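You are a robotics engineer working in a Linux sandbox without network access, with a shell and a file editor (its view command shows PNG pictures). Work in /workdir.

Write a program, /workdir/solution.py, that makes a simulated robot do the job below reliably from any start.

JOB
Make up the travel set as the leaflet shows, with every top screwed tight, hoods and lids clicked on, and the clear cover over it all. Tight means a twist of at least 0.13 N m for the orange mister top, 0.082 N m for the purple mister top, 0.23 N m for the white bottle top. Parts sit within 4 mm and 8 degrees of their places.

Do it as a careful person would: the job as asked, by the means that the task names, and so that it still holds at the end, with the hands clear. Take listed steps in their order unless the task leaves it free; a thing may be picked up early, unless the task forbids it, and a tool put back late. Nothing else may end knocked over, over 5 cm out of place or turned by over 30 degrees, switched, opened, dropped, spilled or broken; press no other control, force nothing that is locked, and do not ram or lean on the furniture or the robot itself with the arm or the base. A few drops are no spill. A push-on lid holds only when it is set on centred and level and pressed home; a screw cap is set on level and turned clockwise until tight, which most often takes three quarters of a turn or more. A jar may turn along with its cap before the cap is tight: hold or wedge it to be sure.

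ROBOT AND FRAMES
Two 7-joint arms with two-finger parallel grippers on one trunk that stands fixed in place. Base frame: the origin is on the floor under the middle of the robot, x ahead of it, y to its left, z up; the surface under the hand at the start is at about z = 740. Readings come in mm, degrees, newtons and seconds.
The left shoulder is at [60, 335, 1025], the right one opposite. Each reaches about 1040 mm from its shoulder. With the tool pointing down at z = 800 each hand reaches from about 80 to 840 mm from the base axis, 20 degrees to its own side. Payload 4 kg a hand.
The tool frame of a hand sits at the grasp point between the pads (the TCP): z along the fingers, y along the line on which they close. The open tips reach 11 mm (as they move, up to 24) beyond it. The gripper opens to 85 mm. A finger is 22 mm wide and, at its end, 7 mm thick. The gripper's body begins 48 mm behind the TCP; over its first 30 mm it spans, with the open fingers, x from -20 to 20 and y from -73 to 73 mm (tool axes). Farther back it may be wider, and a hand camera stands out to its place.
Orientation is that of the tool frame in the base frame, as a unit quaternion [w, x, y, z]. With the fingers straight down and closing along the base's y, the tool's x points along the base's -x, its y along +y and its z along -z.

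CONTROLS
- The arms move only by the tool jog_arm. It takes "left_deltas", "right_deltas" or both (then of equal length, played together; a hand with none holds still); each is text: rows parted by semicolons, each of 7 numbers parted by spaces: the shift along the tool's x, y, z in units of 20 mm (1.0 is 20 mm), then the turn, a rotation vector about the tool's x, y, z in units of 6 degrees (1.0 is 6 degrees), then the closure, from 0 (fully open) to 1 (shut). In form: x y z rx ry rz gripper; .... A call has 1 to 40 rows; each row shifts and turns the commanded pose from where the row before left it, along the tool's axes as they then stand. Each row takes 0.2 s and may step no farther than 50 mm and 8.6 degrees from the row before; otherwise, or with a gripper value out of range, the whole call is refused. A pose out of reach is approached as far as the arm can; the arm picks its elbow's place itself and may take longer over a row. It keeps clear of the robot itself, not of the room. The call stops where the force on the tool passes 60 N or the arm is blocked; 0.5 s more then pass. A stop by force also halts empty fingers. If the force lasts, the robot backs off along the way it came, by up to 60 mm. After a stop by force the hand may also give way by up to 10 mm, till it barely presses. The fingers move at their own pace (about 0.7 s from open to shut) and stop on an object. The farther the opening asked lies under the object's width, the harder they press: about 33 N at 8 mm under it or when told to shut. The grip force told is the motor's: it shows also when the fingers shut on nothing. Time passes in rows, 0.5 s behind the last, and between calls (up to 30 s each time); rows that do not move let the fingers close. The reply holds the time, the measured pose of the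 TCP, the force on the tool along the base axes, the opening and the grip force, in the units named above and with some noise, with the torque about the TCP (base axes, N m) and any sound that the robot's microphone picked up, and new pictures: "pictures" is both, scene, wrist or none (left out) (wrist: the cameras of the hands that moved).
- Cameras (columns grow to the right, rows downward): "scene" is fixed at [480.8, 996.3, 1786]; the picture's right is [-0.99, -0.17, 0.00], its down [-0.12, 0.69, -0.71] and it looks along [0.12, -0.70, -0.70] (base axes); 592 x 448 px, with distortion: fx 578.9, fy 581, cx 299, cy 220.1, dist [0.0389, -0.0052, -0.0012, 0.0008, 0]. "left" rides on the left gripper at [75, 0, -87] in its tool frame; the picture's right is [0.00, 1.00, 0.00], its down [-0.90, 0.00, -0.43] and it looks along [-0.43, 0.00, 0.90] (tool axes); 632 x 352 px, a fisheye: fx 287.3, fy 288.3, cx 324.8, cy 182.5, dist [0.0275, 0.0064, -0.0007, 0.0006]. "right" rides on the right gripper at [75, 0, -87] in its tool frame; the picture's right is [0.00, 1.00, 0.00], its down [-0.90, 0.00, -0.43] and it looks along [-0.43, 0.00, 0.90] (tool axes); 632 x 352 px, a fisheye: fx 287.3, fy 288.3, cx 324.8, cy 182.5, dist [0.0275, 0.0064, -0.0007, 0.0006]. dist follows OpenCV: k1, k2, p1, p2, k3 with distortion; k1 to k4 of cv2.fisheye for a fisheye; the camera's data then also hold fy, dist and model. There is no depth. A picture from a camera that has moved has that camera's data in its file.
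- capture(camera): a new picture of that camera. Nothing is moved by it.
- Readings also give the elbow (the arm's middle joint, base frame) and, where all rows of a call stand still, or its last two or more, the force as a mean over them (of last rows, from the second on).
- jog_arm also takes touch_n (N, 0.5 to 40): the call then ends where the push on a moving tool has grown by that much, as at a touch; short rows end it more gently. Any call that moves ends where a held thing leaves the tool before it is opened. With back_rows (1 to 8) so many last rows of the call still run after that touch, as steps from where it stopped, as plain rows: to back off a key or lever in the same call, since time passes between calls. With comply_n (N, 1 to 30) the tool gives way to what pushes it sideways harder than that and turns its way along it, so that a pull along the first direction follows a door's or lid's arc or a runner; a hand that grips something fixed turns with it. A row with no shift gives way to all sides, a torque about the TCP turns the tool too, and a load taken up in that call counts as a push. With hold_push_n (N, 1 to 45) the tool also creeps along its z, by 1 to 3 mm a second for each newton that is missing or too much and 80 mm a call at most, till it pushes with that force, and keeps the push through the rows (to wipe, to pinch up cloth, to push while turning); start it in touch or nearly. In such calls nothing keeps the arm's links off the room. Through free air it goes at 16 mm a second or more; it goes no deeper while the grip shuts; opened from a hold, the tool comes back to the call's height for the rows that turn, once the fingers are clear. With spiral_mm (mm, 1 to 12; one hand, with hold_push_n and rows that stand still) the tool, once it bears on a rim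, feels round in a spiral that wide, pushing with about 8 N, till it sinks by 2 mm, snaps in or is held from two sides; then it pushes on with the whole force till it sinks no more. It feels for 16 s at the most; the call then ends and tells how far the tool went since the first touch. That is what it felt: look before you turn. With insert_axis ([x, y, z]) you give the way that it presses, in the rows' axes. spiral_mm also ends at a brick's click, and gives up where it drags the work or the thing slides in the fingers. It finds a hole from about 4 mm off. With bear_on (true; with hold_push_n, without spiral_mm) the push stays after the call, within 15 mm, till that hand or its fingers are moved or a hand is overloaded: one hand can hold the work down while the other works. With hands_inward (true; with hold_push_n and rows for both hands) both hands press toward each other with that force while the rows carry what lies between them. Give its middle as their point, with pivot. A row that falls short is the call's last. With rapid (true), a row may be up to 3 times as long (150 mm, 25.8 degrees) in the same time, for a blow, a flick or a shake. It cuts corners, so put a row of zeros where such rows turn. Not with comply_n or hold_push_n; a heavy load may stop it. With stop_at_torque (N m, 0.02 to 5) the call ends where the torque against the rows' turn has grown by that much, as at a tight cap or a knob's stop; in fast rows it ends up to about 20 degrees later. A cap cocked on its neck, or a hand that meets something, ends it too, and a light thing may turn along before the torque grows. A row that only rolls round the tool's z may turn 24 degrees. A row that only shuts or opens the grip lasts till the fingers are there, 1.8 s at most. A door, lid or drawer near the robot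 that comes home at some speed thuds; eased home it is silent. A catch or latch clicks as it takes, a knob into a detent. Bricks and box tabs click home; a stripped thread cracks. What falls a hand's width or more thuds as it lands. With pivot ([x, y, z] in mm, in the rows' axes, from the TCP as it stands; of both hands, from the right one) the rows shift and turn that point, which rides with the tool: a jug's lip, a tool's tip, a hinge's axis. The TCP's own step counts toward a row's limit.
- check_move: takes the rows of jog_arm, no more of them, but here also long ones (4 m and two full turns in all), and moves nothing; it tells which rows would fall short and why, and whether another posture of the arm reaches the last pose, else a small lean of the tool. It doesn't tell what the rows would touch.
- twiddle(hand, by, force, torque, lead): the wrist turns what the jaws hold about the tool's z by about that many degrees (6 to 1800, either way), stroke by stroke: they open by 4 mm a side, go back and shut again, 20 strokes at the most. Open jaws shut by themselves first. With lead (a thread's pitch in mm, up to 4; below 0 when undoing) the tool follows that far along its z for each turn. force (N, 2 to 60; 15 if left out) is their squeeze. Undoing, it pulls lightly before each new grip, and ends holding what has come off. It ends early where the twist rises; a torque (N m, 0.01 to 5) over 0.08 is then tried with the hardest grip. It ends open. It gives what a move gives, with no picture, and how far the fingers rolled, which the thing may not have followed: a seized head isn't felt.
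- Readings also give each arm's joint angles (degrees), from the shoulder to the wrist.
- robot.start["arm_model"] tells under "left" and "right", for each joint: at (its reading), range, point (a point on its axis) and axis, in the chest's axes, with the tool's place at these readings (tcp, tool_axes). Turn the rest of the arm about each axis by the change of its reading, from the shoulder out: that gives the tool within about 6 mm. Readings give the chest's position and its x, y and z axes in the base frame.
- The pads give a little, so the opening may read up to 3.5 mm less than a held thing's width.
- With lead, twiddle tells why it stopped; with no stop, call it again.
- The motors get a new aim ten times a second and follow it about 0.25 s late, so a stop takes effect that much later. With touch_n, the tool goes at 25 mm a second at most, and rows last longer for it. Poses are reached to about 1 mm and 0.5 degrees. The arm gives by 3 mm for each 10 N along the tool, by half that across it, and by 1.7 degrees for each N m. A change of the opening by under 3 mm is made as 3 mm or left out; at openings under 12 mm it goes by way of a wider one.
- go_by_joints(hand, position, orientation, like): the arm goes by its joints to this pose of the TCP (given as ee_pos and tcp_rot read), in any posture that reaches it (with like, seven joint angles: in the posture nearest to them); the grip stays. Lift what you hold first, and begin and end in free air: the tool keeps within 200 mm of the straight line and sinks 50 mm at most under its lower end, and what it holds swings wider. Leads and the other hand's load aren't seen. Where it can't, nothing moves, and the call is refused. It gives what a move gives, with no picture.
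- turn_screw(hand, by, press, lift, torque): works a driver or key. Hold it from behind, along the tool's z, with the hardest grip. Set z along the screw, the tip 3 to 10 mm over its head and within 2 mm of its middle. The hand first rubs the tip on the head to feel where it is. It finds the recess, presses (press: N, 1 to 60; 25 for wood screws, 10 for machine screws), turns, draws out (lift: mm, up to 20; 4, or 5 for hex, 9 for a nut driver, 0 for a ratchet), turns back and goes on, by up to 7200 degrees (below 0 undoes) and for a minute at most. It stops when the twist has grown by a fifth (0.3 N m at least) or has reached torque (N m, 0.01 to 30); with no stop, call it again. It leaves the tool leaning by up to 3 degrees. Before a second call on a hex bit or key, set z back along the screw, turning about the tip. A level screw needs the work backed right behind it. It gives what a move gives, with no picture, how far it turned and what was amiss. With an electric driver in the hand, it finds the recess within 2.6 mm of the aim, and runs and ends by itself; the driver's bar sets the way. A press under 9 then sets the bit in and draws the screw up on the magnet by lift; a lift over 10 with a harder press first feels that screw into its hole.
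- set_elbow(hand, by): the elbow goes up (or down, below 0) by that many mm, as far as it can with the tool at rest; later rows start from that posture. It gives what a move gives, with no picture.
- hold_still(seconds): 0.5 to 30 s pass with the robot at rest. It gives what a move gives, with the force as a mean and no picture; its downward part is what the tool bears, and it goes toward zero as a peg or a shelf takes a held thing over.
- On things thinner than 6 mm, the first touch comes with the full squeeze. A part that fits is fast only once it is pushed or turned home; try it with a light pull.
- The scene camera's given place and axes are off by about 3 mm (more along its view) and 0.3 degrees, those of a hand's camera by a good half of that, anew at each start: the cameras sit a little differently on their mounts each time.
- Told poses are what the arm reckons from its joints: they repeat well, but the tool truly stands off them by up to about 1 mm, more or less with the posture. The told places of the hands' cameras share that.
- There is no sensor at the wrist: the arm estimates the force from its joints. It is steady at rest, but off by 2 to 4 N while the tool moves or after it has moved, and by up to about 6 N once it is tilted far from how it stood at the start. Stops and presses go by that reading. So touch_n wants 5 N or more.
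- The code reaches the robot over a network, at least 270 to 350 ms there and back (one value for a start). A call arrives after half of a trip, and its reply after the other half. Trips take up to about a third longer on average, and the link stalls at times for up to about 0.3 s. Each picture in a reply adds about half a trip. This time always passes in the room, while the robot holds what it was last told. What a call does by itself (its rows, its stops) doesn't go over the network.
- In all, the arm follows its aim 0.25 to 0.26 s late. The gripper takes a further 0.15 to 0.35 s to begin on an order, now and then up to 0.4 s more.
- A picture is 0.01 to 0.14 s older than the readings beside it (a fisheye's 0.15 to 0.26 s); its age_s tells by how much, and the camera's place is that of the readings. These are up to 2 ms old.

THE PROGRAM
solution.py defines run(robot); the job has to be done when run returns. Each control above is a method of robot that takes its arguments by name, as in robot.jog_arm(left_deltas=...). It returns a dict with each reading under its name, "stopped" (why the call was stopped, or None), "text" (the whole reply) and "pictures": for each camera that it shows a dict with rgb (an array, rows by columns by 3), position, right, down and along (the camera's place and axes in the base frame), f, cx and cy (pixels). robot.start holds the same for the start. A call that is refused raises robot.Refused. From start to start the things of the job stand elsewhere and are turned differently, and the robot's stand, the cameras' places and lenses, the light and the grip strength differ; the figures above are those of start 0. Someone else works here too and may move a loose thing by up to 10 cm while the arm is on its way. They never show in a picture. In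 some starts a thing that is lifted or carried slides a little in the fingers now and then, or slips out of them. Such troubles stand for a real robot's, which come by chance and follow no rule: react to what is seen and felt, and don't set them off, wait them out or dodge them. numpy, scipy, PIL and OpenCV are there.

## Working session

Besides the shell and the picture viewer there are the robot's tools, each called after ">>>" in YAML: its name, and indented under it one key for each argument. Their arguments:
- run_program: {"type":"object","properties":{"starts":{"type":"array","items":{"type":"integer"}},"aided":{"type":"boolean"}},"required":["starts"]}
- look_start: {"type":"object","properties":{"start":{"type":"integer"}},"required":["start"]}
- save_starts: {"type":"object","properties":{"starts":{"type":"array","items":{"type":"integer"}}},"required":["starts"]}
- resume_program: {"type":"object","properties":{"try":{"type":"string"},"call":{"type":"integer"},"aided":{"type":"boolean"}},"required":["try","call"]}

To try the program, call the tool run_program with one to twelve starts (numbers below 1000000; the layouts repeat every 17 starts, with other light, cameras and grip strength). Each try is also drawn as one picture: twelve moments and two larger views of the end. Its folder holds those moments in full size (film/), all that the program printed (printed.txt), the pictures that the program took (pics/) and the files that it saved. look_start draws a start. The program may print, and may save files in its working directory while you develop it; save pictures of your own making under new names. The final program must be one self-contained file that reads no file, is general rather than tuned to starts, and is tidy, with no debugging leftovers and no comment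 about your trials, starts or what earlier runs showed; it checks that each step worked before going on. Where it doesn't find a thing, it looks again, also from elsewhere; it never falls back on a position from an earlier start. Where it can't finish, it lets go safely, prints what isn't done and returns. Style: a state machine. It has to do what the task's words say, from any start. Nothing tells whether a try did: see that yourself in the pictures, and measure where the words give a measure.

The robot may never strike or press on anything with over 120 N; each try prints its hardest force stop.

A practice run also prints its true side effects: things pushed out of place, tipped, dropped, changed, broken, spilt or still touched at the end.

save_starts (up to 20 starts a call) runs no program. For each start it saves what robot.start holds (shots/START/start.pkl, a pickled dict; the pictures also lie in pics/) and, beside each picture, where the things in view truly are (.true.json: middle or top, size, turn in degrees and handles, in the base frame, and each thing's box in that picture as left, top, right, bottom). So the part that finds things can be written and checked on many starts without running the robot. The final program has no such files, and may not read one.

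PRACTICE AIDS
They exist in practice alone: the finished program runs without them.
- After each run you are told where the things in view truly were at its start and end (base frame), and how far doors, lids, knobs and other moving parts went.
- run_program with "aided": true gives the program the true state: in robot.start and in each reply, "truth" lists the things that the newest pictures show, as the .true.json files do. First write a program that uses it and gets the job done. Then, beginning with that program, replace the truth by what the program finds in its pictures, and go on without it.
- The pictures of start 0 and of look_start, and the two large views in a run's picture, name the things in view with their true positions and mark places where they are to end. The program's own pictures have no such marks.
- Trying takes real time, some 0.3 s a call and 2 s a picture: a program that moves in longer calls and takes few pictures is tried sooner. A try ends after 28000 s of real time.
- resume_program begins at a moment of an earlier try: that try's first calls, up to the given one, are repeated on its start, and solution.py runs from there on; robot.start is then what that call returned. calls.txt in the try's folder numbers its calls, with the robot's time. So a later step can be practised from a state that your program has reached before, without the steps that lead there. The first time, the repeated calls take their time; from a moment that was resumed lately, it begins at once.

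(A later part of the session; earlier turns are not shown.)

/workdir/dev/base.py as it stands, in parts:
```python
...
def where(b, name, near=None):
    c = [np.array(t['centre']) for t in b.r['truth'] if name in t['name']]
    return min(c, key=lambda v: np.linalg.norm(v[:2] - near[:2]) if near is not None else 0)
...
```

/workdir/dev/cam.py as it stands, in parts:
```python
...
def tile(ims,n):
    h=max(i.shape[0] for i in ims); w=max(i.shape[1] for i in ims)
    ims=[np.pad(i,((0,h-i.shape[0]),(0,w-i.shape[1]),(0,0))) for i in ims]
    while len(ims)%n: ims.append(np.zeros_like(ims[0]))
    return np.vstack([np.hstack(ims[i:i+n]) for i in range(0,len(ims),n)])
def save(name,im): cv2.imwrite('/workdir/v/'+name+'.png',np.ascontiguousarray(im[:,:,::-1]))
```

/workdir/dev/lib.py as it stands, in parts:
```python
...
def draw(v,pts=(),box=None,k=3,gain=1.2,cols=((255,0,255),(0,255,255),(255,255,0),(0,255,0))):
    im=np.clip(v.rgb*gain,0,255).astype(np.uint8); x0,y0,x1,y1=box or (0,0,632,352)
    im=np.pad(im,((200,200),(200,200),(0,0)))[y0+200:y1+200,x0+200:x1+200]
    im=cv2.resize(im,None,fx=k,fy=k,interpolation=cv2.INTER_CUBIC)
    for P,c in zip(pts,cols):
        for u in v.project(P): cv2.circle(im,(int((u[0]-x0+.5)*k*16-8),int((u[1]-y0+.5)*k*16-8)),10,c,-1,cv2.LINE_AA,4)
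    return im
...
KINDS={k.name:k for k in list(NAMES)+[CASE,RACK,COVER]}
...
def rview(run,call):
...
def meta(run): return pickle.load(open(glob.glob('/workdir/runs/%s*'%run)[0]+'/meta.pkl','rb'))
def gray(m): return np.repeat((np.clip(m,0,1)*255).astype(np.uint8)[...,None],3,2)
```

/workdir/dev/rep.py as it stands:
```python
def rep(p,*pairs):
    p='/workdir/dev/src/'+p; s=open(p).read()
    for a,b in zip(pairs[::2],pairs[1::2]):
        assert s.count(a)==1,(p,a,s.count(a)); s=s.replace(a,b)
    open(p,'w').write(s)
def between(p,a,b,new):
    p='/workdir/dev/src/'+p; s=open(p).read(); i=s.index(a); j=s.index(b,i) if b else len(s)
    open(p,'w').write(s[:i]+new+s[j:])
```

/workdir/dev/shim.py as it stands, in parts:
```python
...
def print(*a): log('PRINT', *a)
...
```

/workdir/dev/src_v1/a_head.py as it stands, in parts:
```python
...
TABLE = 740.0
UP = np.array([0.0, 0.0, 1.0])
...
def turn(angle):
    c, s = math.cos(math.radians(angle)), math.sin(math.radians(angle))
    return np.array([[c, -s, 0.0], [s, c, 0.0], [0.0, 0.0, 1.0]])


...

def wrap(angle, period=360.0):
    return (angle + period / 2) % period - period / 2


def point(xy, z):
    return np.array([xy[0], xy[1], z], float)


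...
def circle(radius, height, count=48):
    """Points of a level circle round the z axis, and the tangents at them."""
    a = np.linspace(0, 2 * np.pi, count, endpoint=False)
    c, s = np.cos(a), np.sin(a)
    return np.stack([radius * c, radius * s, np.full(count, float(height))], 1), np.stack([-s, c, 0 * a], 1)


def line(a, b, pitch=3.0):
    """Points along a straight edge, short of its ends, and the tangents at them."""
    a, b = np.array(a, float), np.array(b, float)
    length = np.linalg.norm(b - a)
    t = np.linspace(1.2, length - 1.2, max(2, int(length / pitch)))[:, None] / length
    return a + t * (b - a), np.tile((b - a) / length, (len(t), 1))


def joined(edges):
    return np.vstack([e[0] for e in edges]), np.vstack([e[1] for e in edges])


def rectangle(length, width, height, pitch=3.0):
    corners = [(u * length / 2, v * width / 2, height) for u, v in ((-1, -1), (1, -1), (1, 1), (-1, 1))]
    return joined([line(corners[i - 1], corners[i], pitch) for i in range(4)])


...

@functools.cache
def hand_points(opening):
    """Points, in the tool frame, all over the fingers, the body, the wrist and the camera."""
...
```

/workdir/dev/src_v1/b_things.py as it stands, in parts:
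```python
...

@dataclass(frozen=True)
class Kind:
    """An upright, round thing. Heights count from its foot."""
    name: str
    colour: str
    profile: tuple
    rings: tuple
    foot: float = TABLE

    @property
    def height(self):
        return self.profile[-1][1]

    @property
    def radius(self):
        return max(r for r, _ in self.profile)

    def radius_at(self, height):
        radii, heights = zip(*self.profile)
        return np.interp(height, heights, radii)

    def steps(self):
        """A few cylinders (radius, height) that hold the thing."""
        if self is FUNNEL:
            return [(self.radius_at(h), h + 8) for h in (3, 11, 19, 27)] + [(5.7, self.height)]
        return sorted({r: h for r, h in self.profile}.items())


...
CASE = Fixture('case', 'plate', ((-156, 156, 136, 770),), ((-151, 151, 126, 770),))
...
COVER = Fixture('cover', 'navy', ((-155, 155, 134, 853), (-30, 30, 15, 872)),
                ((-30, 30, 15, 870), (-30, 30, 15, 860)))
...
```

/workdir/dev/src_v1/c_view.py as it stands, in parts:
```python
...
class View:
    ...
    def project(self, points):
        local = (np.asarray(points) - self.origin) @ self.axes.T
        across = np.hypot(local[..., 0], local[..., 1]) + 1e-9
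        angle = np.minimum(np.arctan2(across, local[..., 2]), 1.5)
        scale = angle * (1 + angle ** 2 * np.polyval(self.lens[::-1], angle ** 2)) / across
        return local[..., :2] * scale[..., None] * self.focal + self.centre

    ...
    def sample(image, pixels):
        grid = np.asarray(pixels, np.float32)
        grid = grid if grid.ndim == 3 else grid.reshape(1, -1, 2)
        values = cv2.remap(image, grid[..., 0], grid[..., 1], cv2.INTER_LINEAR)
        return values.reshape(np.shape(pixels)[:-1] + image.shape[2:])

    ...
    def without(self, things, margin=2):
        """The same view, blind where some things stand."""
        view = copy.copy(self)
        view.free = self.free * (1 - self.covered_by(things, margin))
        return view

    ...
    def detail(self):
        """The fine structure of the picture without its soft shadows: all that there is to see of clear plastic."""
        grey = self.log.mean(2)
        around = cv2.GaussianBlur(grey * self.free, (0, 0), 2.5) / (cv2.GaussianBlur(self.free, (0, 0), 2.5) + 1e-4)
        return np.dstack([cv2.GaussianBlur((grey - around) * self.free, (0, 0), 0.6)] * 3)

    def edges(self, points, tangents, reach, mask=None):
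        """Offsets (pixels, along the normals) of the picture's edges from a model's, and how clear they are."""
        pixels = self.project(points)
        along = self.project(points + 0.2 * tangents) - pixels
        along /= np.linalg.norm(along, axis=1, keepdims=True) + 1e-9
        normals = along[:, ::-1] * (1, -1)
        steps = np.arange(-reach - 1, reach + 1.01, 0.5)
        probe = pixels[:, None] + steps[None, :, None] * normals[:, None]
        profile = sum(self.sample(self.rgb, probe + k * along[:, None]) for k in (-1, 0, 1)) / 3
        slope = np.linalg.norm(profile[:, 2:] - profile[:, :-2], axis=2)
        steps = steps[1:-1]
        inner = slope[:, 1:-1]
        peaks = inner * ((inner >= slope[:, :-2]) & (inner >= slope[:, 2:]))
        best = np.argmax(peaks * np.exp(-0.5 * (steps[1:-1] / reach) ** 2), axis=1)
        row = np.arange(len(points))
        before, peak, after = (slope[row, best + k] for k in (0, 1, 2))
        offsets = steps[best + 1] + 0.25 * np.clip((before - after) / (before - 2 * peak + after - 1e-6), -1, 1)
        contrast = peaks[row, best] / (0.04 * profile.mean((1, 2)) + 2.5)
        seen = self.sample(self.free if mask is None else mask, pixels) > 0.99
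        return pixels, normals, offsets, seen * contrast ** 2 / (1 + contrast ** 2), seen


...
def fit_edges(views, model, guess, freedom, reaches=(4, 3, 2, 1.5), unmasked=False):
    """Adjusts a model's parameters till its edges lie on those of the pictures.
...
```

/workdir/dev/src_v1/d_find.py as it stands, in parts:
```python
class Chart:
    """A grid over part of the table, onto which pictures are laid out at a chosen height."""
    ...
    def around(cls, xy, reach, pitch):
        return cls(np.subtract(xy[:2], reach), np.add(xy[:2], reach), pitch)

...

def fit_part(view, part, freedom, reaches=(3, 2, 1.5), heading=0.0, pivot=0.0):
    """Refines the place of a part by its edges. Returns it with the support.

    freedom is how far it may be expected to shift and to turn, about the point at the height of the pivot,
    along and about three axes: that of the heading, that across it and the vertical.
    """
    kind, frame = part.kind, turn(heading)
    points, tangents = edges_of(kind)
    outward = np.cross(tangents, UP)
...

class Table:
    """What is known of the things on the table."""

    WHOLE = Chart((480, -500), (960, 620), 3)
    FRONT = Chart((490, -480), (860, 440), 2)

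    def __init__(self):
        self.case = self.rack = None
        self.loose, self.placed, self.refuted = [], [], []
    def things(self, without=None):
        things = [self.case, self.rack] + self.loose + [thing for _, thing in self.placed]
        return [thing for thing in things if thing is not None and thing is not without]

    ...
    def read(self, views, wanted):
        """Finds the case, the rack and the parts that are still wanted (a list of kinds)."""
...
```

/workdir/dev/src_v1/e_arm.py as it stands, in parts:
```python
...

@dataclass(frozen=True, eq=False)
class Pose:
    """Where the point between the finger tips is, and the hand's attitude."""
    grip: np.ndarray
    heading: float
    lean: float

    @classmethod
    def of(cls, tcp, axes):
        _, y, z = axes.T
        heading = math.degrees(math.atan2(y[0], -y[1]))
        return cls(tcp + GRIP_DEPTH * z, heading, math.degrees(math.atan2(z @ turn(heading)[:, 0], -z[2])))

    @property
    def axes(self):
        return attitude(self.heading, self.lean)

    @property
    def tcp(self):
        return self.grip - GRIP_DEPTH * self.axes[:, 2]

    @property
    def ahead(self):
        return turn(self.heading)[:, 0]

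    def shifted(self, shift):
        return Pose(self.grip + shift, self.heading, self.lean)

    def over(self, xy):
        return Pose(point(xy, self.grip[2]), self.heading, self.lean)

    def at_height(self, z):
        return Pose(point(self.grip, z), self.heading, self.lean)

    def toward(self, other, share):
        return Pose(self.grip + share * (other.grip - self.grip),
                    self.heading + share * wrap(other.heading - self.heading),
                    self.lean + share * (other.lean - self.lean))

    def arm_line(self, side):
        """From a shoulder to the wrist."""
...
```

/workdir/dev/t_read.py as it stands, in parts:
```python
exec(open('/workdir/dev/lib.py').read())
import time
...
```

View /workdir/v/a.png

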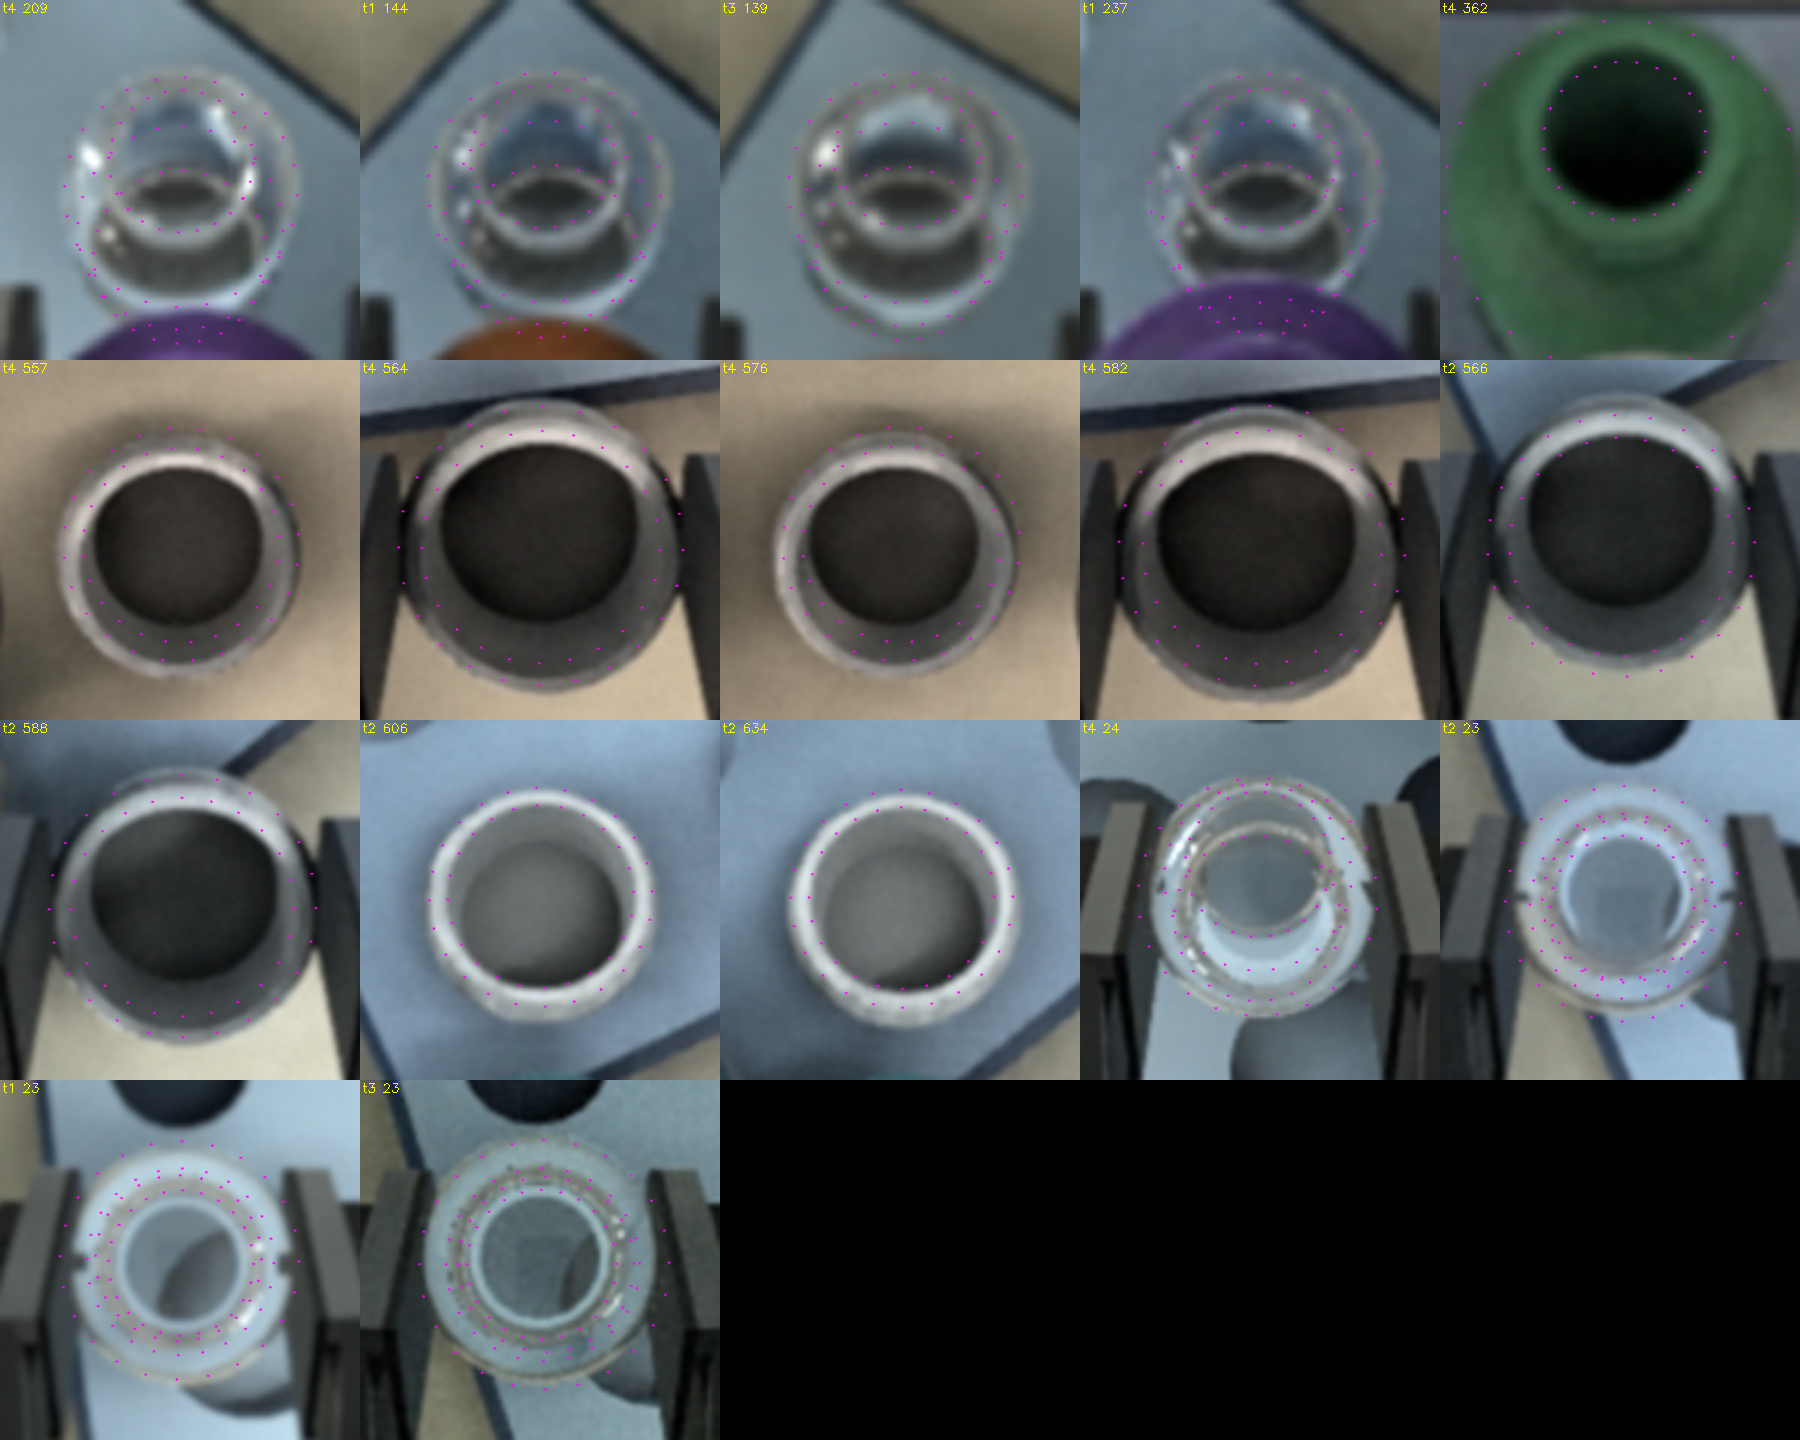

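```bash
cd /workdir; cat > /tmp/e.py <<'E'
exec(open('/workdir/dev/rep.py').read())
rep('a_head.py','''def wrap(angle''','''def swung(axis):
    """The shortest rotation that brings the vertical onto an axis."""
    spin, c, s = turn(math.degrees(math.atan2(axis[1], axis[0]))), axis[2], math.hypot(axis[0], axis[1])
    return spin @ np.array([[c, 0.0, s], [0.0, 1.0, 0.0], [-s, 0.0, c]]) @ spin.T


def unit(vectors):
    return vectors / (np.linalg.norm(vectors, axis=-1, keepdims=True) + 1e-9)


def wrap(angle''')
between('b_things.py','@dataclass(frozen=True)\nclass Kind','@dataclass(frozen=True)\nclass Fixture','''@dataclass(frozen=True, eq=False)
class Kind:
    """A round thing, described by pairs of radius and height over its foot.

    Its rings are the edges that tell it from above, its rims are the other ones. It has its colour between the
    two tinted heights, and at the start its foot is at the given z.
    """
    name: str
    colour: str
    tinted: tuple
    profile: tuple
    rings: tuple
    rims: tuple = ()
    hollow: tuple = ((0, 0),)
    foot: float = TABLE

    @property
    def height(self):
        return self.profile[-1][1]

    @property
    def tail(self):
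        return -self.profile[0][1]

    @property
    def radius(self):
        return max(r for r, _ in self.profile)

    def radius_at(self, height):
        radii, heights = zip(*self.profile)
        return np.interp(height, heights, radii, 0, 0)

    def holds(self, points):
        """Which points lie inside the material."""
        radii, heights = zip(*self.hollow)
        out, z = np.hypot(points[..., 0], points[..., 1]), points[..., 2]
        return (out < self.radius_at(z) - 0.3) & (out > np.interp(z, heights, radii, -1, -1) + 0.3)

    @functools.cached_property
    def slices(self):
        """Radii and heights of circles all along the outside."""
        return np.vstack([np.linspace(a, b, 2 + int((b[1] - a[1]) / 9)) for a, b in zip(self.profile, self.profile[1:])])


def squeeze_bottle(colour):
    return Kind(colour + ' bottle', colour, (2, 80), ((18, 0), (18, 63), (10, 70), (10, 86)), ((7, 86), (17.7, 64)),
                ((17.3, 0.5),), ((7, 3), (7, 86)))


def mister_top(colour):
    profile = ((1.6, -68), (1.6, -26), (3.5, -20), (3.5, -0.1), (12, 0), (12, 16), (8.5, 16.5), (8.5, 22), (7, 23), (7, 38))
    return Kind(colour + ' mister top', colour, (2, 36), profile, ((6.8, 37), (12.1, 16)), ((12, 0),), foot=818.0)


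def hood(colour):
    return Kind(colour + ' hood', colour, (12, 24), ((11, 0), (11, 24)), ((10.8, 24),), ((11, 0),))


MISTER = Kind('mister bottle', 'clear', (2, 88), ((16.5, 0), (16.5, 68), (9.5, 75), (9.5, 90)),
              ((9.2, 90), (16.3, 68), (16.3, 35), (15.5, 1)))
GREEN, YELLOW, PINK = (squeeze_bottle(colour) for colour in ('green', 'yellow', 'pink'))
ORANGE_TOP, PURPLE_TOP = mister_top('orange'), mister_top('purple')
ORANGE_HOOD, PURPLE_HOOD = hood('orange'), hood('purple')
CAP = Kind('white bottle top', 'white', (2, 20), ((13.5, 0), (13.5, 22)), ((13.15, 21.3),),
           ((13.4, 0), (11, 0), (11, 17)), ((11, 0), (11, 17)))
POT = Kind('cream pot', 'white', (2, 28), ((21.3, 0), (21.3, 21), (19.5, 22), (19.5, 30)), ((16.25, 30), (19.5, 30)),
           ((16.25, 4), (21.3, 21), (21, 0.5)), ((16.25, 4), (16.25, 30)))
LID = Kind('pot lid', 'teal', (1, 10), ((22.5, 0), (22.5, 11)), ((22.4, 10.6),),
           ((22.5, 0), (20, 0), (20, 9)), ((20, 0), (20, 9)))
FUNNEL = Kind('funnel', 'red', (1, 50), ((23, 0), (23, 3), (5.7, 35), (4.8, 54)), ((23.1, 2), (3, 54.5)),
              hollow=((21.5, 0), (4, 35), (3, 54)))
DROPPER = Kind('dropper', 'black', (58, 80), ((3.7, 0), (3.7, 55), (7, 56), (7, 78), (5, 81), (2, 85)), ((7.1, 78),),
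               ((3.8, 3), (7, 57)), foot=746.0)
SPATULA = Kind('spatula', 'red', (3, 75), ((3.7, 0), (3.7, 50), (8, 51), (8, 78)), (), ((3.8, 3),), foot=746.0)


''')
rep('b_things.py','@dataclass(frozen=True)\nclass Fixture','@dataclass(frozen=True, eq=False)\nclass Fixture',
'''    foot: float = TABLE

    @property
    def height(self):
        return max(top''','''    foot: float = TABLE
    tail: float = 0.0

    @property
    def height(self):
        return max(top''')
between('b_things.py','@functools.cache\ndef edges_of',None,'''def outline(kind, eye, pitch=1.6):
    """The edges of a part for an eye in its own frame: points, tangents, and which of them are in sight."""
    if kind is COVER:
        points, tangents = joined([rectangle(305.5, 128.8, 0, 4), rectangle(59, 15.2, kind.height, 1.5)])
        return points, tangents, np.ones(len(points), bool)
    edges = [circle(r, h, int((50 + 3 * r) / pitch)) for r, h in kind.rings + kind.rims]
    if kind is SPATULA:
        edges.append(rectangle(3, 16, kind.height, 0.6 * pitch))
    real = [True] * sum(len(points) for points, _ in edges)
    facing = math.degrees(math.atan2(eye[1], eye[0]))
    for (r0, h0), (r1, h1) in zip(kind.profile, kind.profile[1:]):
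        cosine = (r0 + (r1 - r0) * (eye[2] - h0) / (h1 - h0)) / (math.hypot(eye[0], eye[1]) + 1e-6)
        for side in (-1, 1) if h1 - h0 > 8 else ():
            out = turn(facing + side * math.degrees(math.acos(np.clip(cosine, -1, 1))))[:, 0]
            edges.append(line(r0 * out + h0 * UP, r1 * out + h1 * UP, pitch))
            real += [abs(cosine) < 0.5] * len(edges[-1][0])
    points, tangents = joined(edges)
    rays = points[:, None] + np.arange(2.5, 100)[:, None] * unit(eye - points)[:, None]
    return points, tangents, np.array(real) & ((kind is MISTER) | ~kind.holds(rays).any(1))


@dataclass(eq=False)
class Thing:
    """A thing at its place. It is doubtful if it has not been seen well enough to be taken."""
    kind: object
    xy: np.ndarray
    foot: float = TABLE
    yaw: float = 0.0
    axis: tuple = (0.0, 0.0, 1.0)
    doubtful: bool = False

    @classmethod
    def about(cls, kind, middle, axis, yaw=0.0):
        foot = middle - (kind.height - kind.tail) / 2 * np.array(axis)
        return cls(kind, foot[:2], foot[2], yaw, tuple(axis))

    @property
    def frame(self):
        return swung(self.axis) @ turn(self.yaw)

    @property
    def upright(self):
        return self.axis[2] > 0.998

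    @property
    def top(self):
        return self.centre(self.kind.height)

    @property
    def middle(self):
        return self.centre((self.kind.height - self.kind.tail) / 2)

    def centre(self, height=0.0):
        return point(self.xy, self.foot) + height * np.array(self.axis)

    def at(self, u, v=0.0):
        return self.xy + turn(self.yaw)[:2, :2] @ (u, v)

    def hulls(self):
        """Sets of points whose convex hulls cover the thing."""
        if isinstance(self.kind, Fixture):
            hulls = [np.array([(u, v, z) for u in np.linspace(a, b, 14) for v in np.linspace(-w / 2, w / 2, 6)
                               for z in (0, top - TABLE)]) for a, b, w, top in self.kind.blocks]
        else:
            rims = [circle(r, h, 12)[0] for r, h in self.kind.slices]
            hulls = [np.vstack(pair) for pair in zip(rims, rims[1:])]
        frame = self.frame
        return [self.centre() + hull @ frame.T for hull in hulls]

    def surface(self):
        return np.vstack(self.hulls())

    def distance(self, points):
        """How far each of some points is from the thing, or from the space under it."""
        if isinstance(self.kind, Fixture):
            local = (points - self.centre()) @ self.frame
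            gaps = np.array([np.stack([np.abs(local[..., 0] - (a + b) / 2) - (b - a) / 2, np.abs(local[..., 1]) - w / 2,
                                       local[..., 2] - top + TABLE], -1) for a, b, w, top in self.kind.blocks])
        else:
            gaps = np.array([np.stack([np.hypot(points[..., 0] - x, points[..., 1] - y) - r, points[..., 2] - z], -1)
                             for x, y, z, r in self._columns()])
        return (np.linalg.norm(np.maximum(gaps, 0), axis=-1) + np.minimum(gaps.max(-1), 0)).min(0)

    def _columns(self):
        """Upright cylinders (x, y, top z, radius) that hold a round thing."""
        slices = dict(self.kind.slices).items() if self.upright else self.kind.slices
        return [(*self.centre(h) + r * math.hypot(*self.axis[:2]) * UP, r) for r, h in slices]
''')
rep('c_view.py','''        along = self.project(points + 0.2 * tangents) - pixels
        along /= np.linalg.norm(along, axis=1, keepdims=True) + 1e-9
''','''        along = unit(self.project(points + 0.2 * tangents) - pixels)
''')
between('d_find.py','def fit_part(','class Table','''def fit_part(views, part, freedom, reaches=(3, 2, 1.5), heading=0.0, pivot=0.0):
    """Refines the place of a part by its edges. Returns it with the support.

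    freedom is how far it may be expected to shift and to turn, about the point at the height of the pivot,
    along and about three axes: that of the heading, that across it and the vertical.
    """
    kind, frame, own = part.kind, turn(heading), part.frame
    edges = {view: outline(kind, (view.origin - part.centre()) @ own) for view in views}

    def placement(values):
        axes = Rotation.from_rotvec(frame @ values[3:6], degrees=True).as_matrix() @ own
        return part.centre(pivot) + frame @ values[:3] - pivot * axes[:, 2], axes

    def model(values, view):
        foot, axes = placement(values)
        points, tangents, shown = edges[view]
        outward = np.where(np.abs(tangents[:, 2:]) < 0.1, np.cross(tangents, UP), unit(points * (1, 1, 0)))
        return (points + values[6] * outward) @ axes.T + foot, tangents @ axes.T, shown

    spin = freedom[5] if kind in (COVER, SPATULA) or not part.upright else 0.01
    values, support = fit_edges(views, model, np.zeros(7), (*freedom[:5], spin, 0.3), reaches)
    foot, axes = placement(values)
    spun = swung(axes[:, 2]).T @ axes[:, 0]
    yaw = part.yaw + wrap(math.degrees(math.atan2(spun[1], spun[0])) - part.yaw)
    return Thing(kind, foot[:2], foot[2], yaw, tuple(axes[:, 2])), support


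class Search:
    """The search for a round part that may stand, lie or lean in any way."""

    def __init__(self, views, kind):
        self.views, self.kind = views, kind
        self.random = np.random.default_rng(0)
        self.centre = (kind.height - kind.tail) / 2
        eyes = [self.centre * UP + 200 * np.array([math.sin(a), 0, math.cos(a)]) for a in np.radians(np.arange(0, 181, 5))]
        self.points, self.tangents, self.shown = map(np.array, zip(*(outline(kind, eye, 4.5) for eye in eyes)))
        self.body = np.vstack([circle(0.7 * (3 if kind is SPATULA else kind.radius_at(h)), h, 5)[0]
                               for h in np.linspace(*kind.tinted, 6)])
        self.maps = [np.dstack([view.grain(kind is MISTER), view.likeness(kind.colour), view.free]) for view in views]

    def scores(self, middles, axes, blur):
        """How well each of many placements agrees with the edges and the colours in the views (0 to 1)."""
        edges = colours = weights = 0.0
        for view, maps in zip(self.views, self.maps):
            maps = cv2.GaussianBlur(maps * maps[..., 3:], (0, 0), blur)
            eye = view.origin - middles
            index = np.rint(np.degrees(np.arccos((unit(eye) * axes).sum(1))) / 5).astype(int)
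            across = unit(np.cross(axes, eye))
            frames, feet = np.stack([np.cross(across, axes), across, axes], 1), (middles - self.centre * axes)[:, None]
            points = feet + self.points[index] @ frames
            pixels = view.project(points)
            u, v = np.moveaxis(unit(view.project(points + 0.2 * self.tangents[index] @ frames) - pixels), -1, 0)
            seen, inside = view.sample(maps, pixels), view.sample(maps, view.project(feet + self.body @ frames))
            agreement = (v * v - u * u) * seen[..., 0] - 2 * u * v * seen[..., 1]
            weight = (eye[:, 2] ** 2 / (eye ** 2).sum(1)) ** 2
            edges = edges + weight * (agreement * self.shown[index]).sum(1) / (0.6 * self.shown[index].sum(1) + 0.4 * self.shown.sum(1).mean())
            colours = colours + weight * inside[..., 2].mean(1)
            weights = weights + weight * inside[..., 3].mean(1)
        return np.maximum(edges, 0) * np.sqrt(colours / (weights + 0.3)) / (weights + 0.3)

    def seeds(self, chart, things, count=120):
        """The places where the part's colour is seen from all sides, other than inside known things."""
        levels, scores = np.arange(TABLE + 5, 880, 8.0), []
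        likeness = [cv2.GaussianBlur(maps[..., 2:] * maps[..., 3:], (0, 0), 3) for maps in self.maps]
        for z in levels:
            total = sum(chart.weight(view, z)[..., None] * view.sample(image, chart.pixels(view, z))
                        for view, image in zip(self.views, likeness))
            scores.append(total[..., 0] / (total[..., 1] + 0.3))
        places = np.stack(np.broadcast_arrays(chart.x, chart.y, levels[:, None, None]), -1).reshape(-1, 3)
        places, found = places[np.argsort(-np.ravel(scores))[:40 * count]], []
        for thing in things:
            places = places[thing.distance(places) > (-22 if thing.kind is CASE else 0)]
        while len(places) and len(found) < count:
            found.append(places[0])
            places = places[np.linalg.norm(places - places[0], axis=1) > 0.5 * self.kind.radius + 3]
        return np.reshape(found, (-1, 3))

    def grounded(self, middles, axes):
        """The placements, raised where they would reach into the table."""
        radii, heights = np.array(self.kind.profile).T
        lowest = ((heights - self.centre) * axes[:, 2:] - radii * np.hypot(axes[:, :1], axes[:, 1:2])).min(1)
        return middles + np.maximum(0, TABLE - 1 - middles[:, 2] - lowest)[:, None] * UP

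    def best(self, chart, things):
        """The likeliest placement and its score."""
        seeds = np.repeat(self.seeds(chart, things), 50, 0)
        if not len(seeds):
            return None, 0.0
        axes = unit(self.random.normal(size=seeds.shape) * np.resize([(1, 1, 0.2), (1, 1, 1), (0.1, 0.1, 1)], seeds.shape))
        middles = self.grounded(seeds + (self.centre - np.mean(self.kind.tinted)) * axes, axes)
        order = np.argsort(-self.scores(middles, axes, 4.0))
        for keep, step in zip(np.geomspace(150, 6, 10).astype(int), np.geomspace(1, 0.12, 10)):
            middles, axes = (np.repeat(values[order[:keep], None], 2400 // keep, 1) for values in (middles, axes))
            tinted = middles - (self.centre - np.mean(self.kind.tinted)) * axes
            axes[:, 1:] = unit(axes[:, 1:] + 0.25 * step * self.random.normal(size=axes[:, 1:].shape))
            tinted[:, 1:] += 5 * step * self.random.normal(size=axes[:, 1:].shape)
            axes[:, 1::4] *= -1
            middles = tinted + (self.centre - np.mean(self.kind.tinted)) * axes
            axes = axes.reshape(-1, 3)
            middles = self.grounded(middles.reshape(-1, 3), axes)
            scores = self.scores(middles, axes, 0.5 + 3 * step)
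            order = scores.reshape(keep, -1).argmax(1) + np.arange(keep) * (len(scores) // keep)
            order = order[np.argsort(-scores[order])]
        return Thing.about(self.kind, middles[order[0]], axes[order[0]]), scores[order[0]]


''')
rep('c_view.py','''    def edges(self, points''','''    def grain(self, fine):
        """For each pixel the direction in which the picture changes, at twice its angle, and shorter where it is faint."""
        gx, gy = (cv2.Sobel(3 * self.detail() if fine else self.log, -1, a, 1 - a, scale=0.125) for a in (1, 0))
        energy = (gx * gx + gy * gy).sum(2) + 0.04 ** 2
        return np.dstack([(gx * gx - gy * gy).sum(2) / energy, 2 * (gx * gy).sum(2) / energy])

    def edges(self, points''')
E
python /tmp/e.py
cat > dev/t_drop.py <<'E'
exec(open('/workdir/dev/lib.py').read())
import time
def th(t): return Thing(KINDS[t[0]],np.array(t[1]),t[2],t[3])
def overlay(v,t,r=70,k=1.5):
    p,_,s=outline(t.kind,(v.origin-t.centre())@t.frame,3); u=np.clip(v.project(t.middle).round().astype(int),-100,700)
    im=draw(v,[(t.centre()+p@t.frame.T)[s]],(u[0]-r,u[1]-r,u[0]+r,u[1]+r),k,1.2); n=int(2*r*k)
    im=np.pad(im,((0,max(0,n-im.shape[0])),(0,max(0,n-im.shape[1])),(0,0)))
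    a,b=((v.project(t.centre(h))-u+r)*k for h in (t.kind.height/2,t.kind.height+8)); cv2.line(im,tuple(a.astype(int)),tuple(b.astype(int)),(0,255,0),1)
    return im
def cases(sel):
    for s in (5,6,7,8):
        run='037_start%d'%s
        for i,(name,at,centre,calls,st) in enumerate(meta(run)['drops']):
            if not sel or '%d.%d'%(s,i) in sel or str(s) in sel or name.split()[-1] in sel: yield '%d.%d'%(s,i),run,KINDS[name],centre,calls,st
if __name__=='__main__':
    ims=[]
    for tag,run,kind,centre,calls,st in cases(sys.argv[2:]):
        t0=time.time(); V=[rview(run,c) for c,_ in calls]; things=[th(st['case']),th(st['rack'])]+[th(t) for t in st['loose']]
        same=[t for t in things if t.kind.colour==kind.colour]
        t,sc=Search([v.without(same) for v in V],kind).best(Chart.around(centre,70,4),things)
        if t is None: print(tag,'none'); continue
        t2,sup=fit_part(V,t,(2,2,2,6,6,6),(3,2,1.5),pivot=(kind.height-kind.tail)/2)
        tr=[x for c,T in calls for x in T if kind.name.split()[-1] in x['name'] and (kind.name.split()[0] in x['name'] or kind is LID) and np.linalg.norm(x['centre']-t2.middle)<40]
        tr=min(tr,key=lambda x:np.linalg.norm(x['centre']-t2.middle)) if tr else None
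        print(tag,kind.name[:10].ljust(10),'sc%.2f sup%.2f'%(sc,sup),'tilt %.0f'%np.degrees(np.arccos(t2.axis[2])),'low %.1f'%t2.surface()[:,2].min(),tr and ((t2.middle-tr['centre']).round().astype(int).tolist(),tr['tilt']),'%.0fs'%(time.time()-t0),flush=True)
        im=overlay(V[1],t2); cv2.putText(im,'%s %.2f %.2f t%.0f'%(tag,sc,sup,np.degrees(np.arccos(t2.axis[2]))),(2,12),0,0.42,(255,255,0),1); ims.append(im)
    save(sys.argv[1],tile(ims,8))
E
export OMP_NUM_THREADS=1; (python dev/t_drop.py a 5 6 > /tmp/o1 2>&1 & python dev/t_drop.py b 7 8 > /tmp/o2 2>&1; wait); cat /tmp/o1 /tmp/o2
```

```text
5.0 mister bot sc0.08 sup0.20 tilt 161 low 767.1 None 3s
5.1 orange mis sc0.36 sup0.66 tilt 88 low 764.9 ([1, 1, 2], 87) 2s
5.2 orange hoo sc0.36 sup0.63 tilt 88 low 737.7 ([-1, 0, -2], 90) 2s
5.3 white bott sc0.10 sup0.50 tilt 90 low 744.7 None 2s
5.4 green bott sc0.59 sup0.75 tilt 1 low 740.2 ([0, 1, 0], 0) 2s
5.5 cream pot  sc0.30 sup0.28 tilt 160 low 737.2 ([3, 1, -4], 90) 3s
5.6 pot lid    sc0.74 sup0.58 tilt 178 low 739.5 None 3s
5.7 dropper    sc0.33 sup0.68 tilt 88 low 741.2 ([-2, 0, 2], 87) 2s
5.8 spatula    sc0.47 sup0.75 tilt 91 low 736.6 ([-3, 0, 1], 90) 2s
5.9 purple mis sc0.40 sup0.65 tilt 89 low 763.1 ([1, 1, 1], 86) 3s
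5.10 purple hoo sc0.55 sup0.75 tilt 1 low 738.5 ([0, 0, -1], 0) 2s
5.11 yellow bot sc0.58 sup0.71 tilt 0 low 770.9 ([0, 0, 1], 0) 3s
5.12 pot lid    sc0.75 sup0.63 tilt 179 low 740.9 None 3s
5.13 cream pot  sc0.44 sup0.62 tilt 91 low 740.3 ([0, 0, 0], 90) 3s
5.14 pink bottl sc0.50 sup0.62 tilt 89 low 739.1 ([0, -1, 0], 90) 3s
5.15 mister bot sc0.17 sup0.19 tilt 19 low 738.9 None 3s
6.0 mister bot sc0.10 sup0.22 tilt 44 low 800.9 None 3s
6.1 orange mis sc0.25 sup0.58 tilt 91 low 740.8 ([-3, 0, 1], 90) 3s
6.2 orange hoo sc0.29 sup0.64 tilt 89 low 736.8 ([-1, -1, -3], 90) 2s
6.3 white bott sc0.10 sup0.34 tilt 90 low 848.9 None 2s
6.4 green bott sc0.39 sup0.55 tilt 90 low 740.0 ([1, 1, 1], 90) 2s
6.5 pot lid    sc0.59 sup0.58 tilt 179 low 739.9 None 3s
6.6 funnel     sc0.49 sup0.68 tilt 15 low 761.4 ([0, 3, -1], 15) 2s
6.7 spatula    sc0.45 sup0.71 tilt 91 low 736.1 ([-1, 0, 0], 90) 2s
6.8 purple mis sc0.46 sup0.56 tilt 123 low 738.9 ([1, 0, -1], 122) 2s
6.9 white bott sc0.58 sup0.75 tilt 1 low 769.6 None 2s
6.10 yellow bot sc0.50 sup0.71 tilt 49 low 737.0 ([0, -1, 0], 50) 2s
6.11 pot lid    sc0.68 sup0.53 tilt 168 low 737.2 None 3s
6.12 white bott sc0.48 sup0.70 tilt 91 low 739.1 None 2s
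6.13 mister bot sc0.10 sup0.23 tilt 170 low 738.9 None 3s
7.0 mister bot sc0.11 sup0.33 tilt 4 low 754.9 ([-1, 0, -14], 0) 3s
7.1 orange mis sc0.40 sup0.66 tilt 89 low 740.6 ([1, -1, 0], 90) 2s
7.2 orange hoo sc0.47 sup0.75 tilt 1 low 769.1 ([0, 1, -1], 0) 1s
7.3 white bott sc0.30 sup0.32 tilt 170 low 832.6 None 2s
7.4 green bott sc0.48 sup0.60 tilt 89 low 769.6 ([1, 0, 0], 90) 2s
7.5 pot lid    sc0.74 sup0.58 tilt 180 low 741.0 None 3s
7.6 purple mis sc0.36 sup0.65 tilt 153 low 745.5 ([1, 1, -2], 153) 3s
7.7 purple hoo sc0.32 sup0.33 tilt 171 low 739.8 ([1, -1, 2], 90) 1s
7.8 white bott sc0.35 sup0.32 tilt 161 low 740.2 None 2s
7.9 yellow bot sc0.05 sup0.28 tilt 172 low 739.4 None 3s
7.10 pot lid    sc0.74 sup0.62 tilt 179 low 739.1 None 3s
7.11 cream pot  sc0.60 sup0.73 tilt 0 low 739.3 ([-1, 0, -1], 0) 3s
7.12 pink bottl sc0.50 sup0.68 tilt 89 low 769.0 ([0, 0, 1], 88) 3s
7.13 mister bot sc0.14 sup0.36 tilt 82 low 738.1 ([-20, 5, 3], 90) 3s
8.0 mister bot sc0.11 sup0.18 tilt 166 low 750.0 None 3s
8.1 orange mis sc0.14 sup0.37 tilt 66 low 739.3 ([-15, -9, 10], 90) 2s
8.2 orange hoo sc0.24 sup0.67 tilt 89 low 768.2 ([0, 0, -2], 90) 2s
8.3 white bott sc0.57 sup0.67 tilt 1 low 769.6 None 2s
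8.4 green bott sc0.53 sup0.60 tilt 0 low 769.4 ([0, 2, 0], 0) 3s
8.5 pot lid    sc0.51 sup0.43 tilt 4 low 767.8 None 3s
8.6 funnel     sc0.52 sup0.56 tilt 104 low 735.3 ([0, 0, -2], 110) 2s
8.7 dropper    sc0.27 sup0.36 tilt 149 low 738.3 ([-21, -11, 30], 87) 2s
8.8 spatula    sc0.31 sup0.66 tilt 0 low 738.8 ([-1, 0, -1], 0) 2s
8.9 purple mis sc0.43 sup0.66 tilt 92 low 740.0 ([-1, 1, 1], 90) 2s
8.10 purple hoo sc0.36 sup0.66 tilt 90 low 738.9 ([-1, -2, -1], 90) 2s
8.11 yellow bot sc0.02 sup0.13 tilt 71 low 814.6 None 3s
8.12 pot lid    sc0.44 sup0.47 tilt 4 low 769.2 None 3s
8.13 cream pot  sc0.62 sup0.69 tilt 1 low 769.4 ([0, 2, 0], 0) 3s
8.14 pink bottl sc0.06 sup0.28 tilt 137 low 830.3 None 2s
8.15 mister bot sc0.09 sup0.16 tilt 137 low 743.4 None 3s
```

```bash
cd /workdir; python -c "
import cv2,numpy as np
cv2.imwrite('v/c.png',np.vstack([cv2.imread('v/a.png'),cv2.imread('v/b.png')]))"
```

```text
(no output)
```

View /workdir/v/c.png

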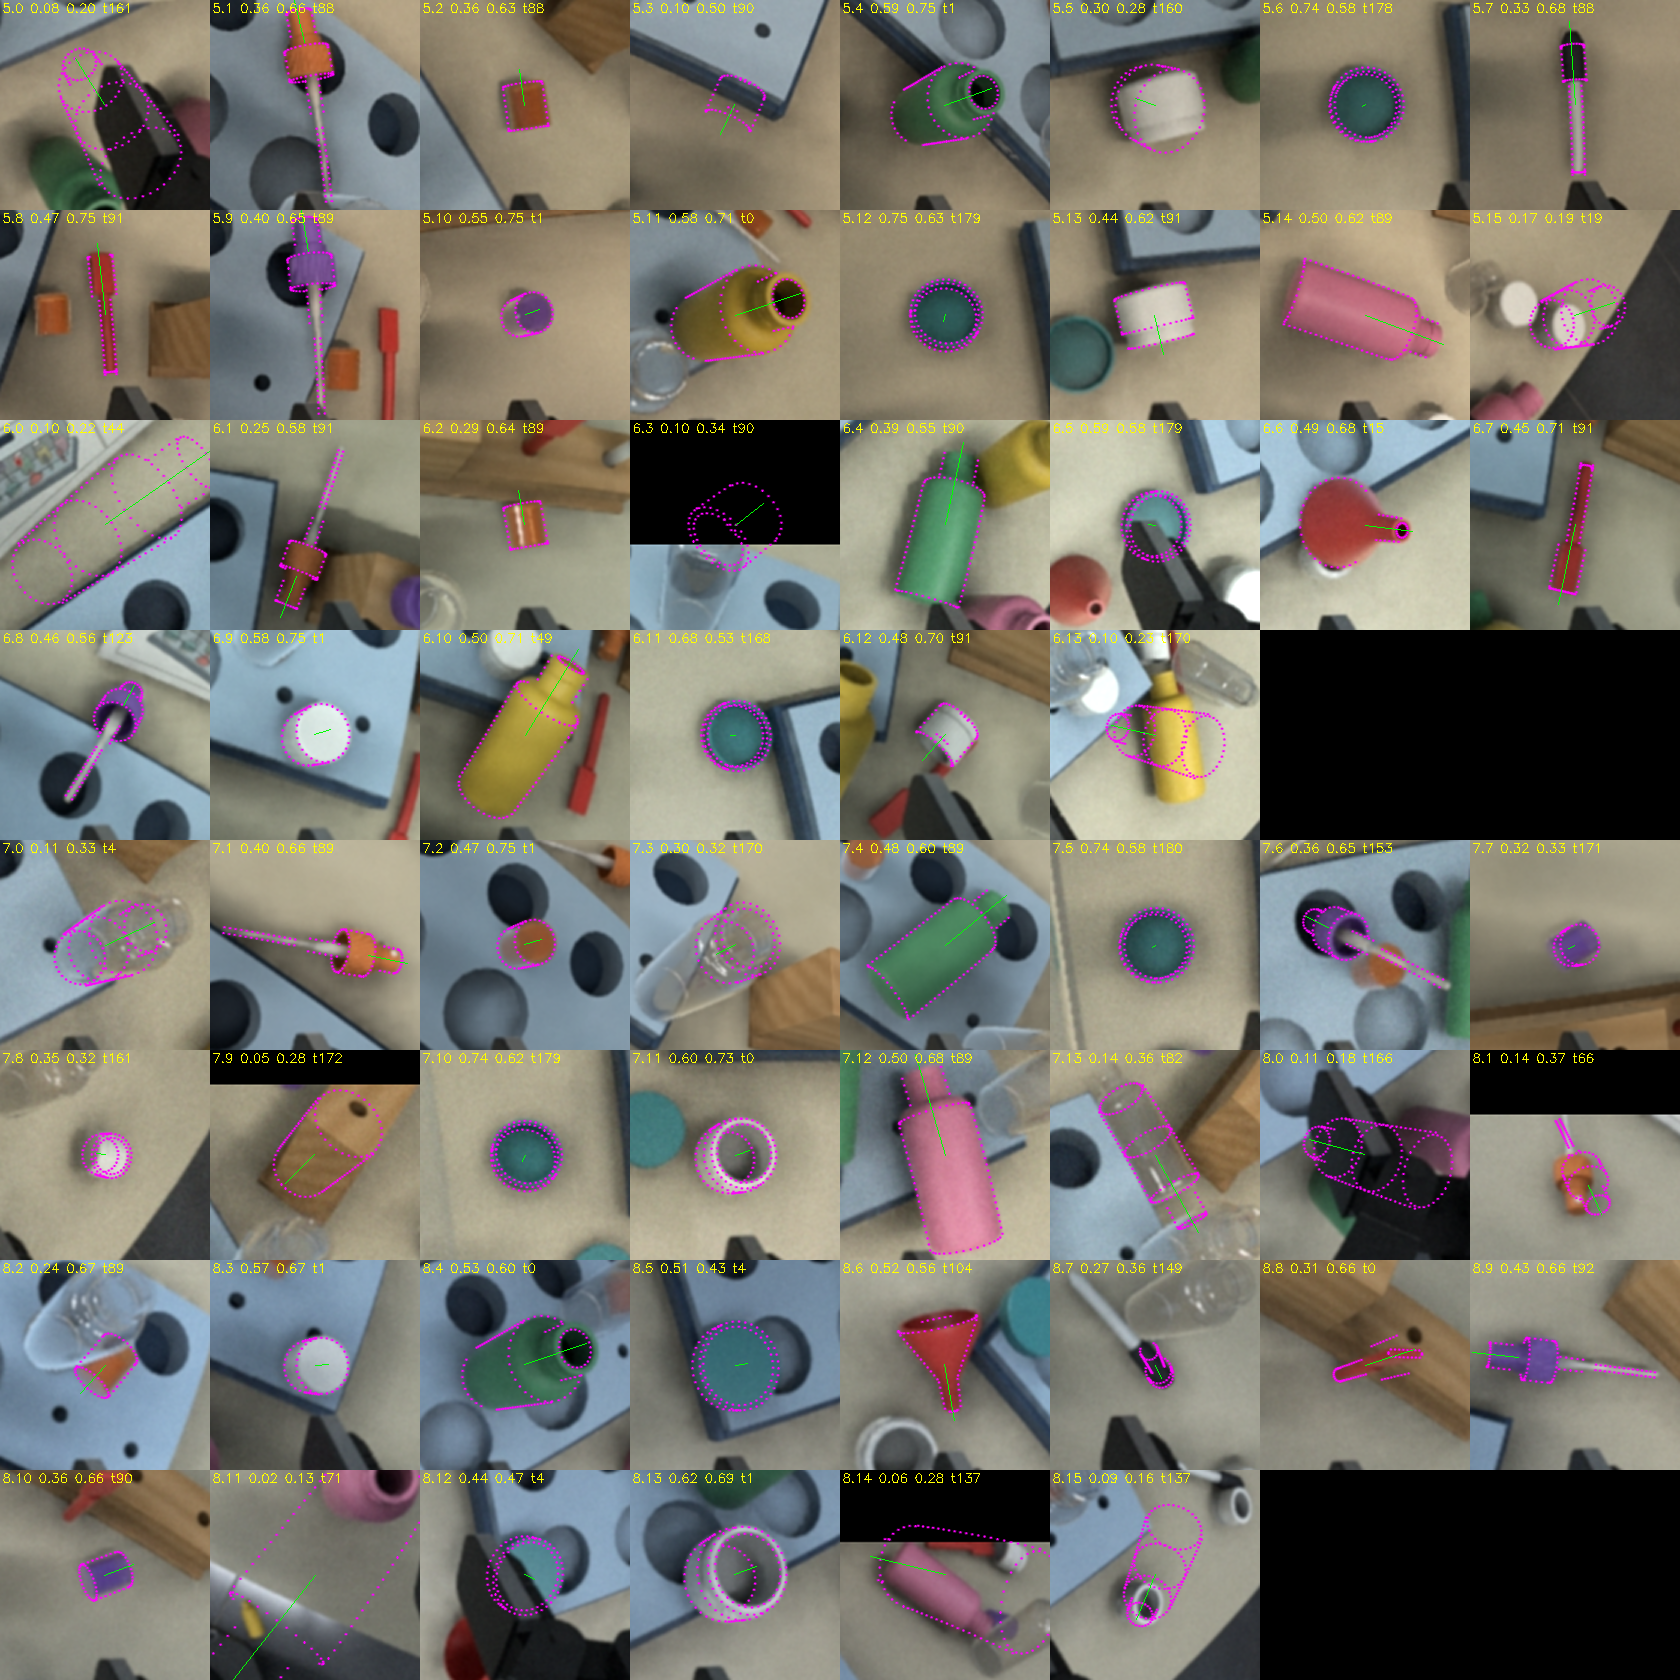

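```bash
cd /workdir; cat > /tmp/a.py <<'E'
exec(open('/workdir/dev/t_drop.py').read().split("if __name__")[0])
ims=[]
for tag,run,kind,centre,calls,st in cases(['5.0','5.15','7.13','6.0','8.0']):
    v=rview(run,calls[1][0]); c=(slice(0,300),slice(100,550))
    d=v.detail()[...,0]
    ims+=[np.clip(v.rgb*1.2,0,255).astype(np.uint8)[c],gray(.5+d*8)[c],gray(v.likeness('clear'))[c],gray(np.linalg.norm(v.grain(True),axis=2))[c]]
save('a',tile(ims,4))
E
python /tmp/a.py
```

```text
(no output)
```

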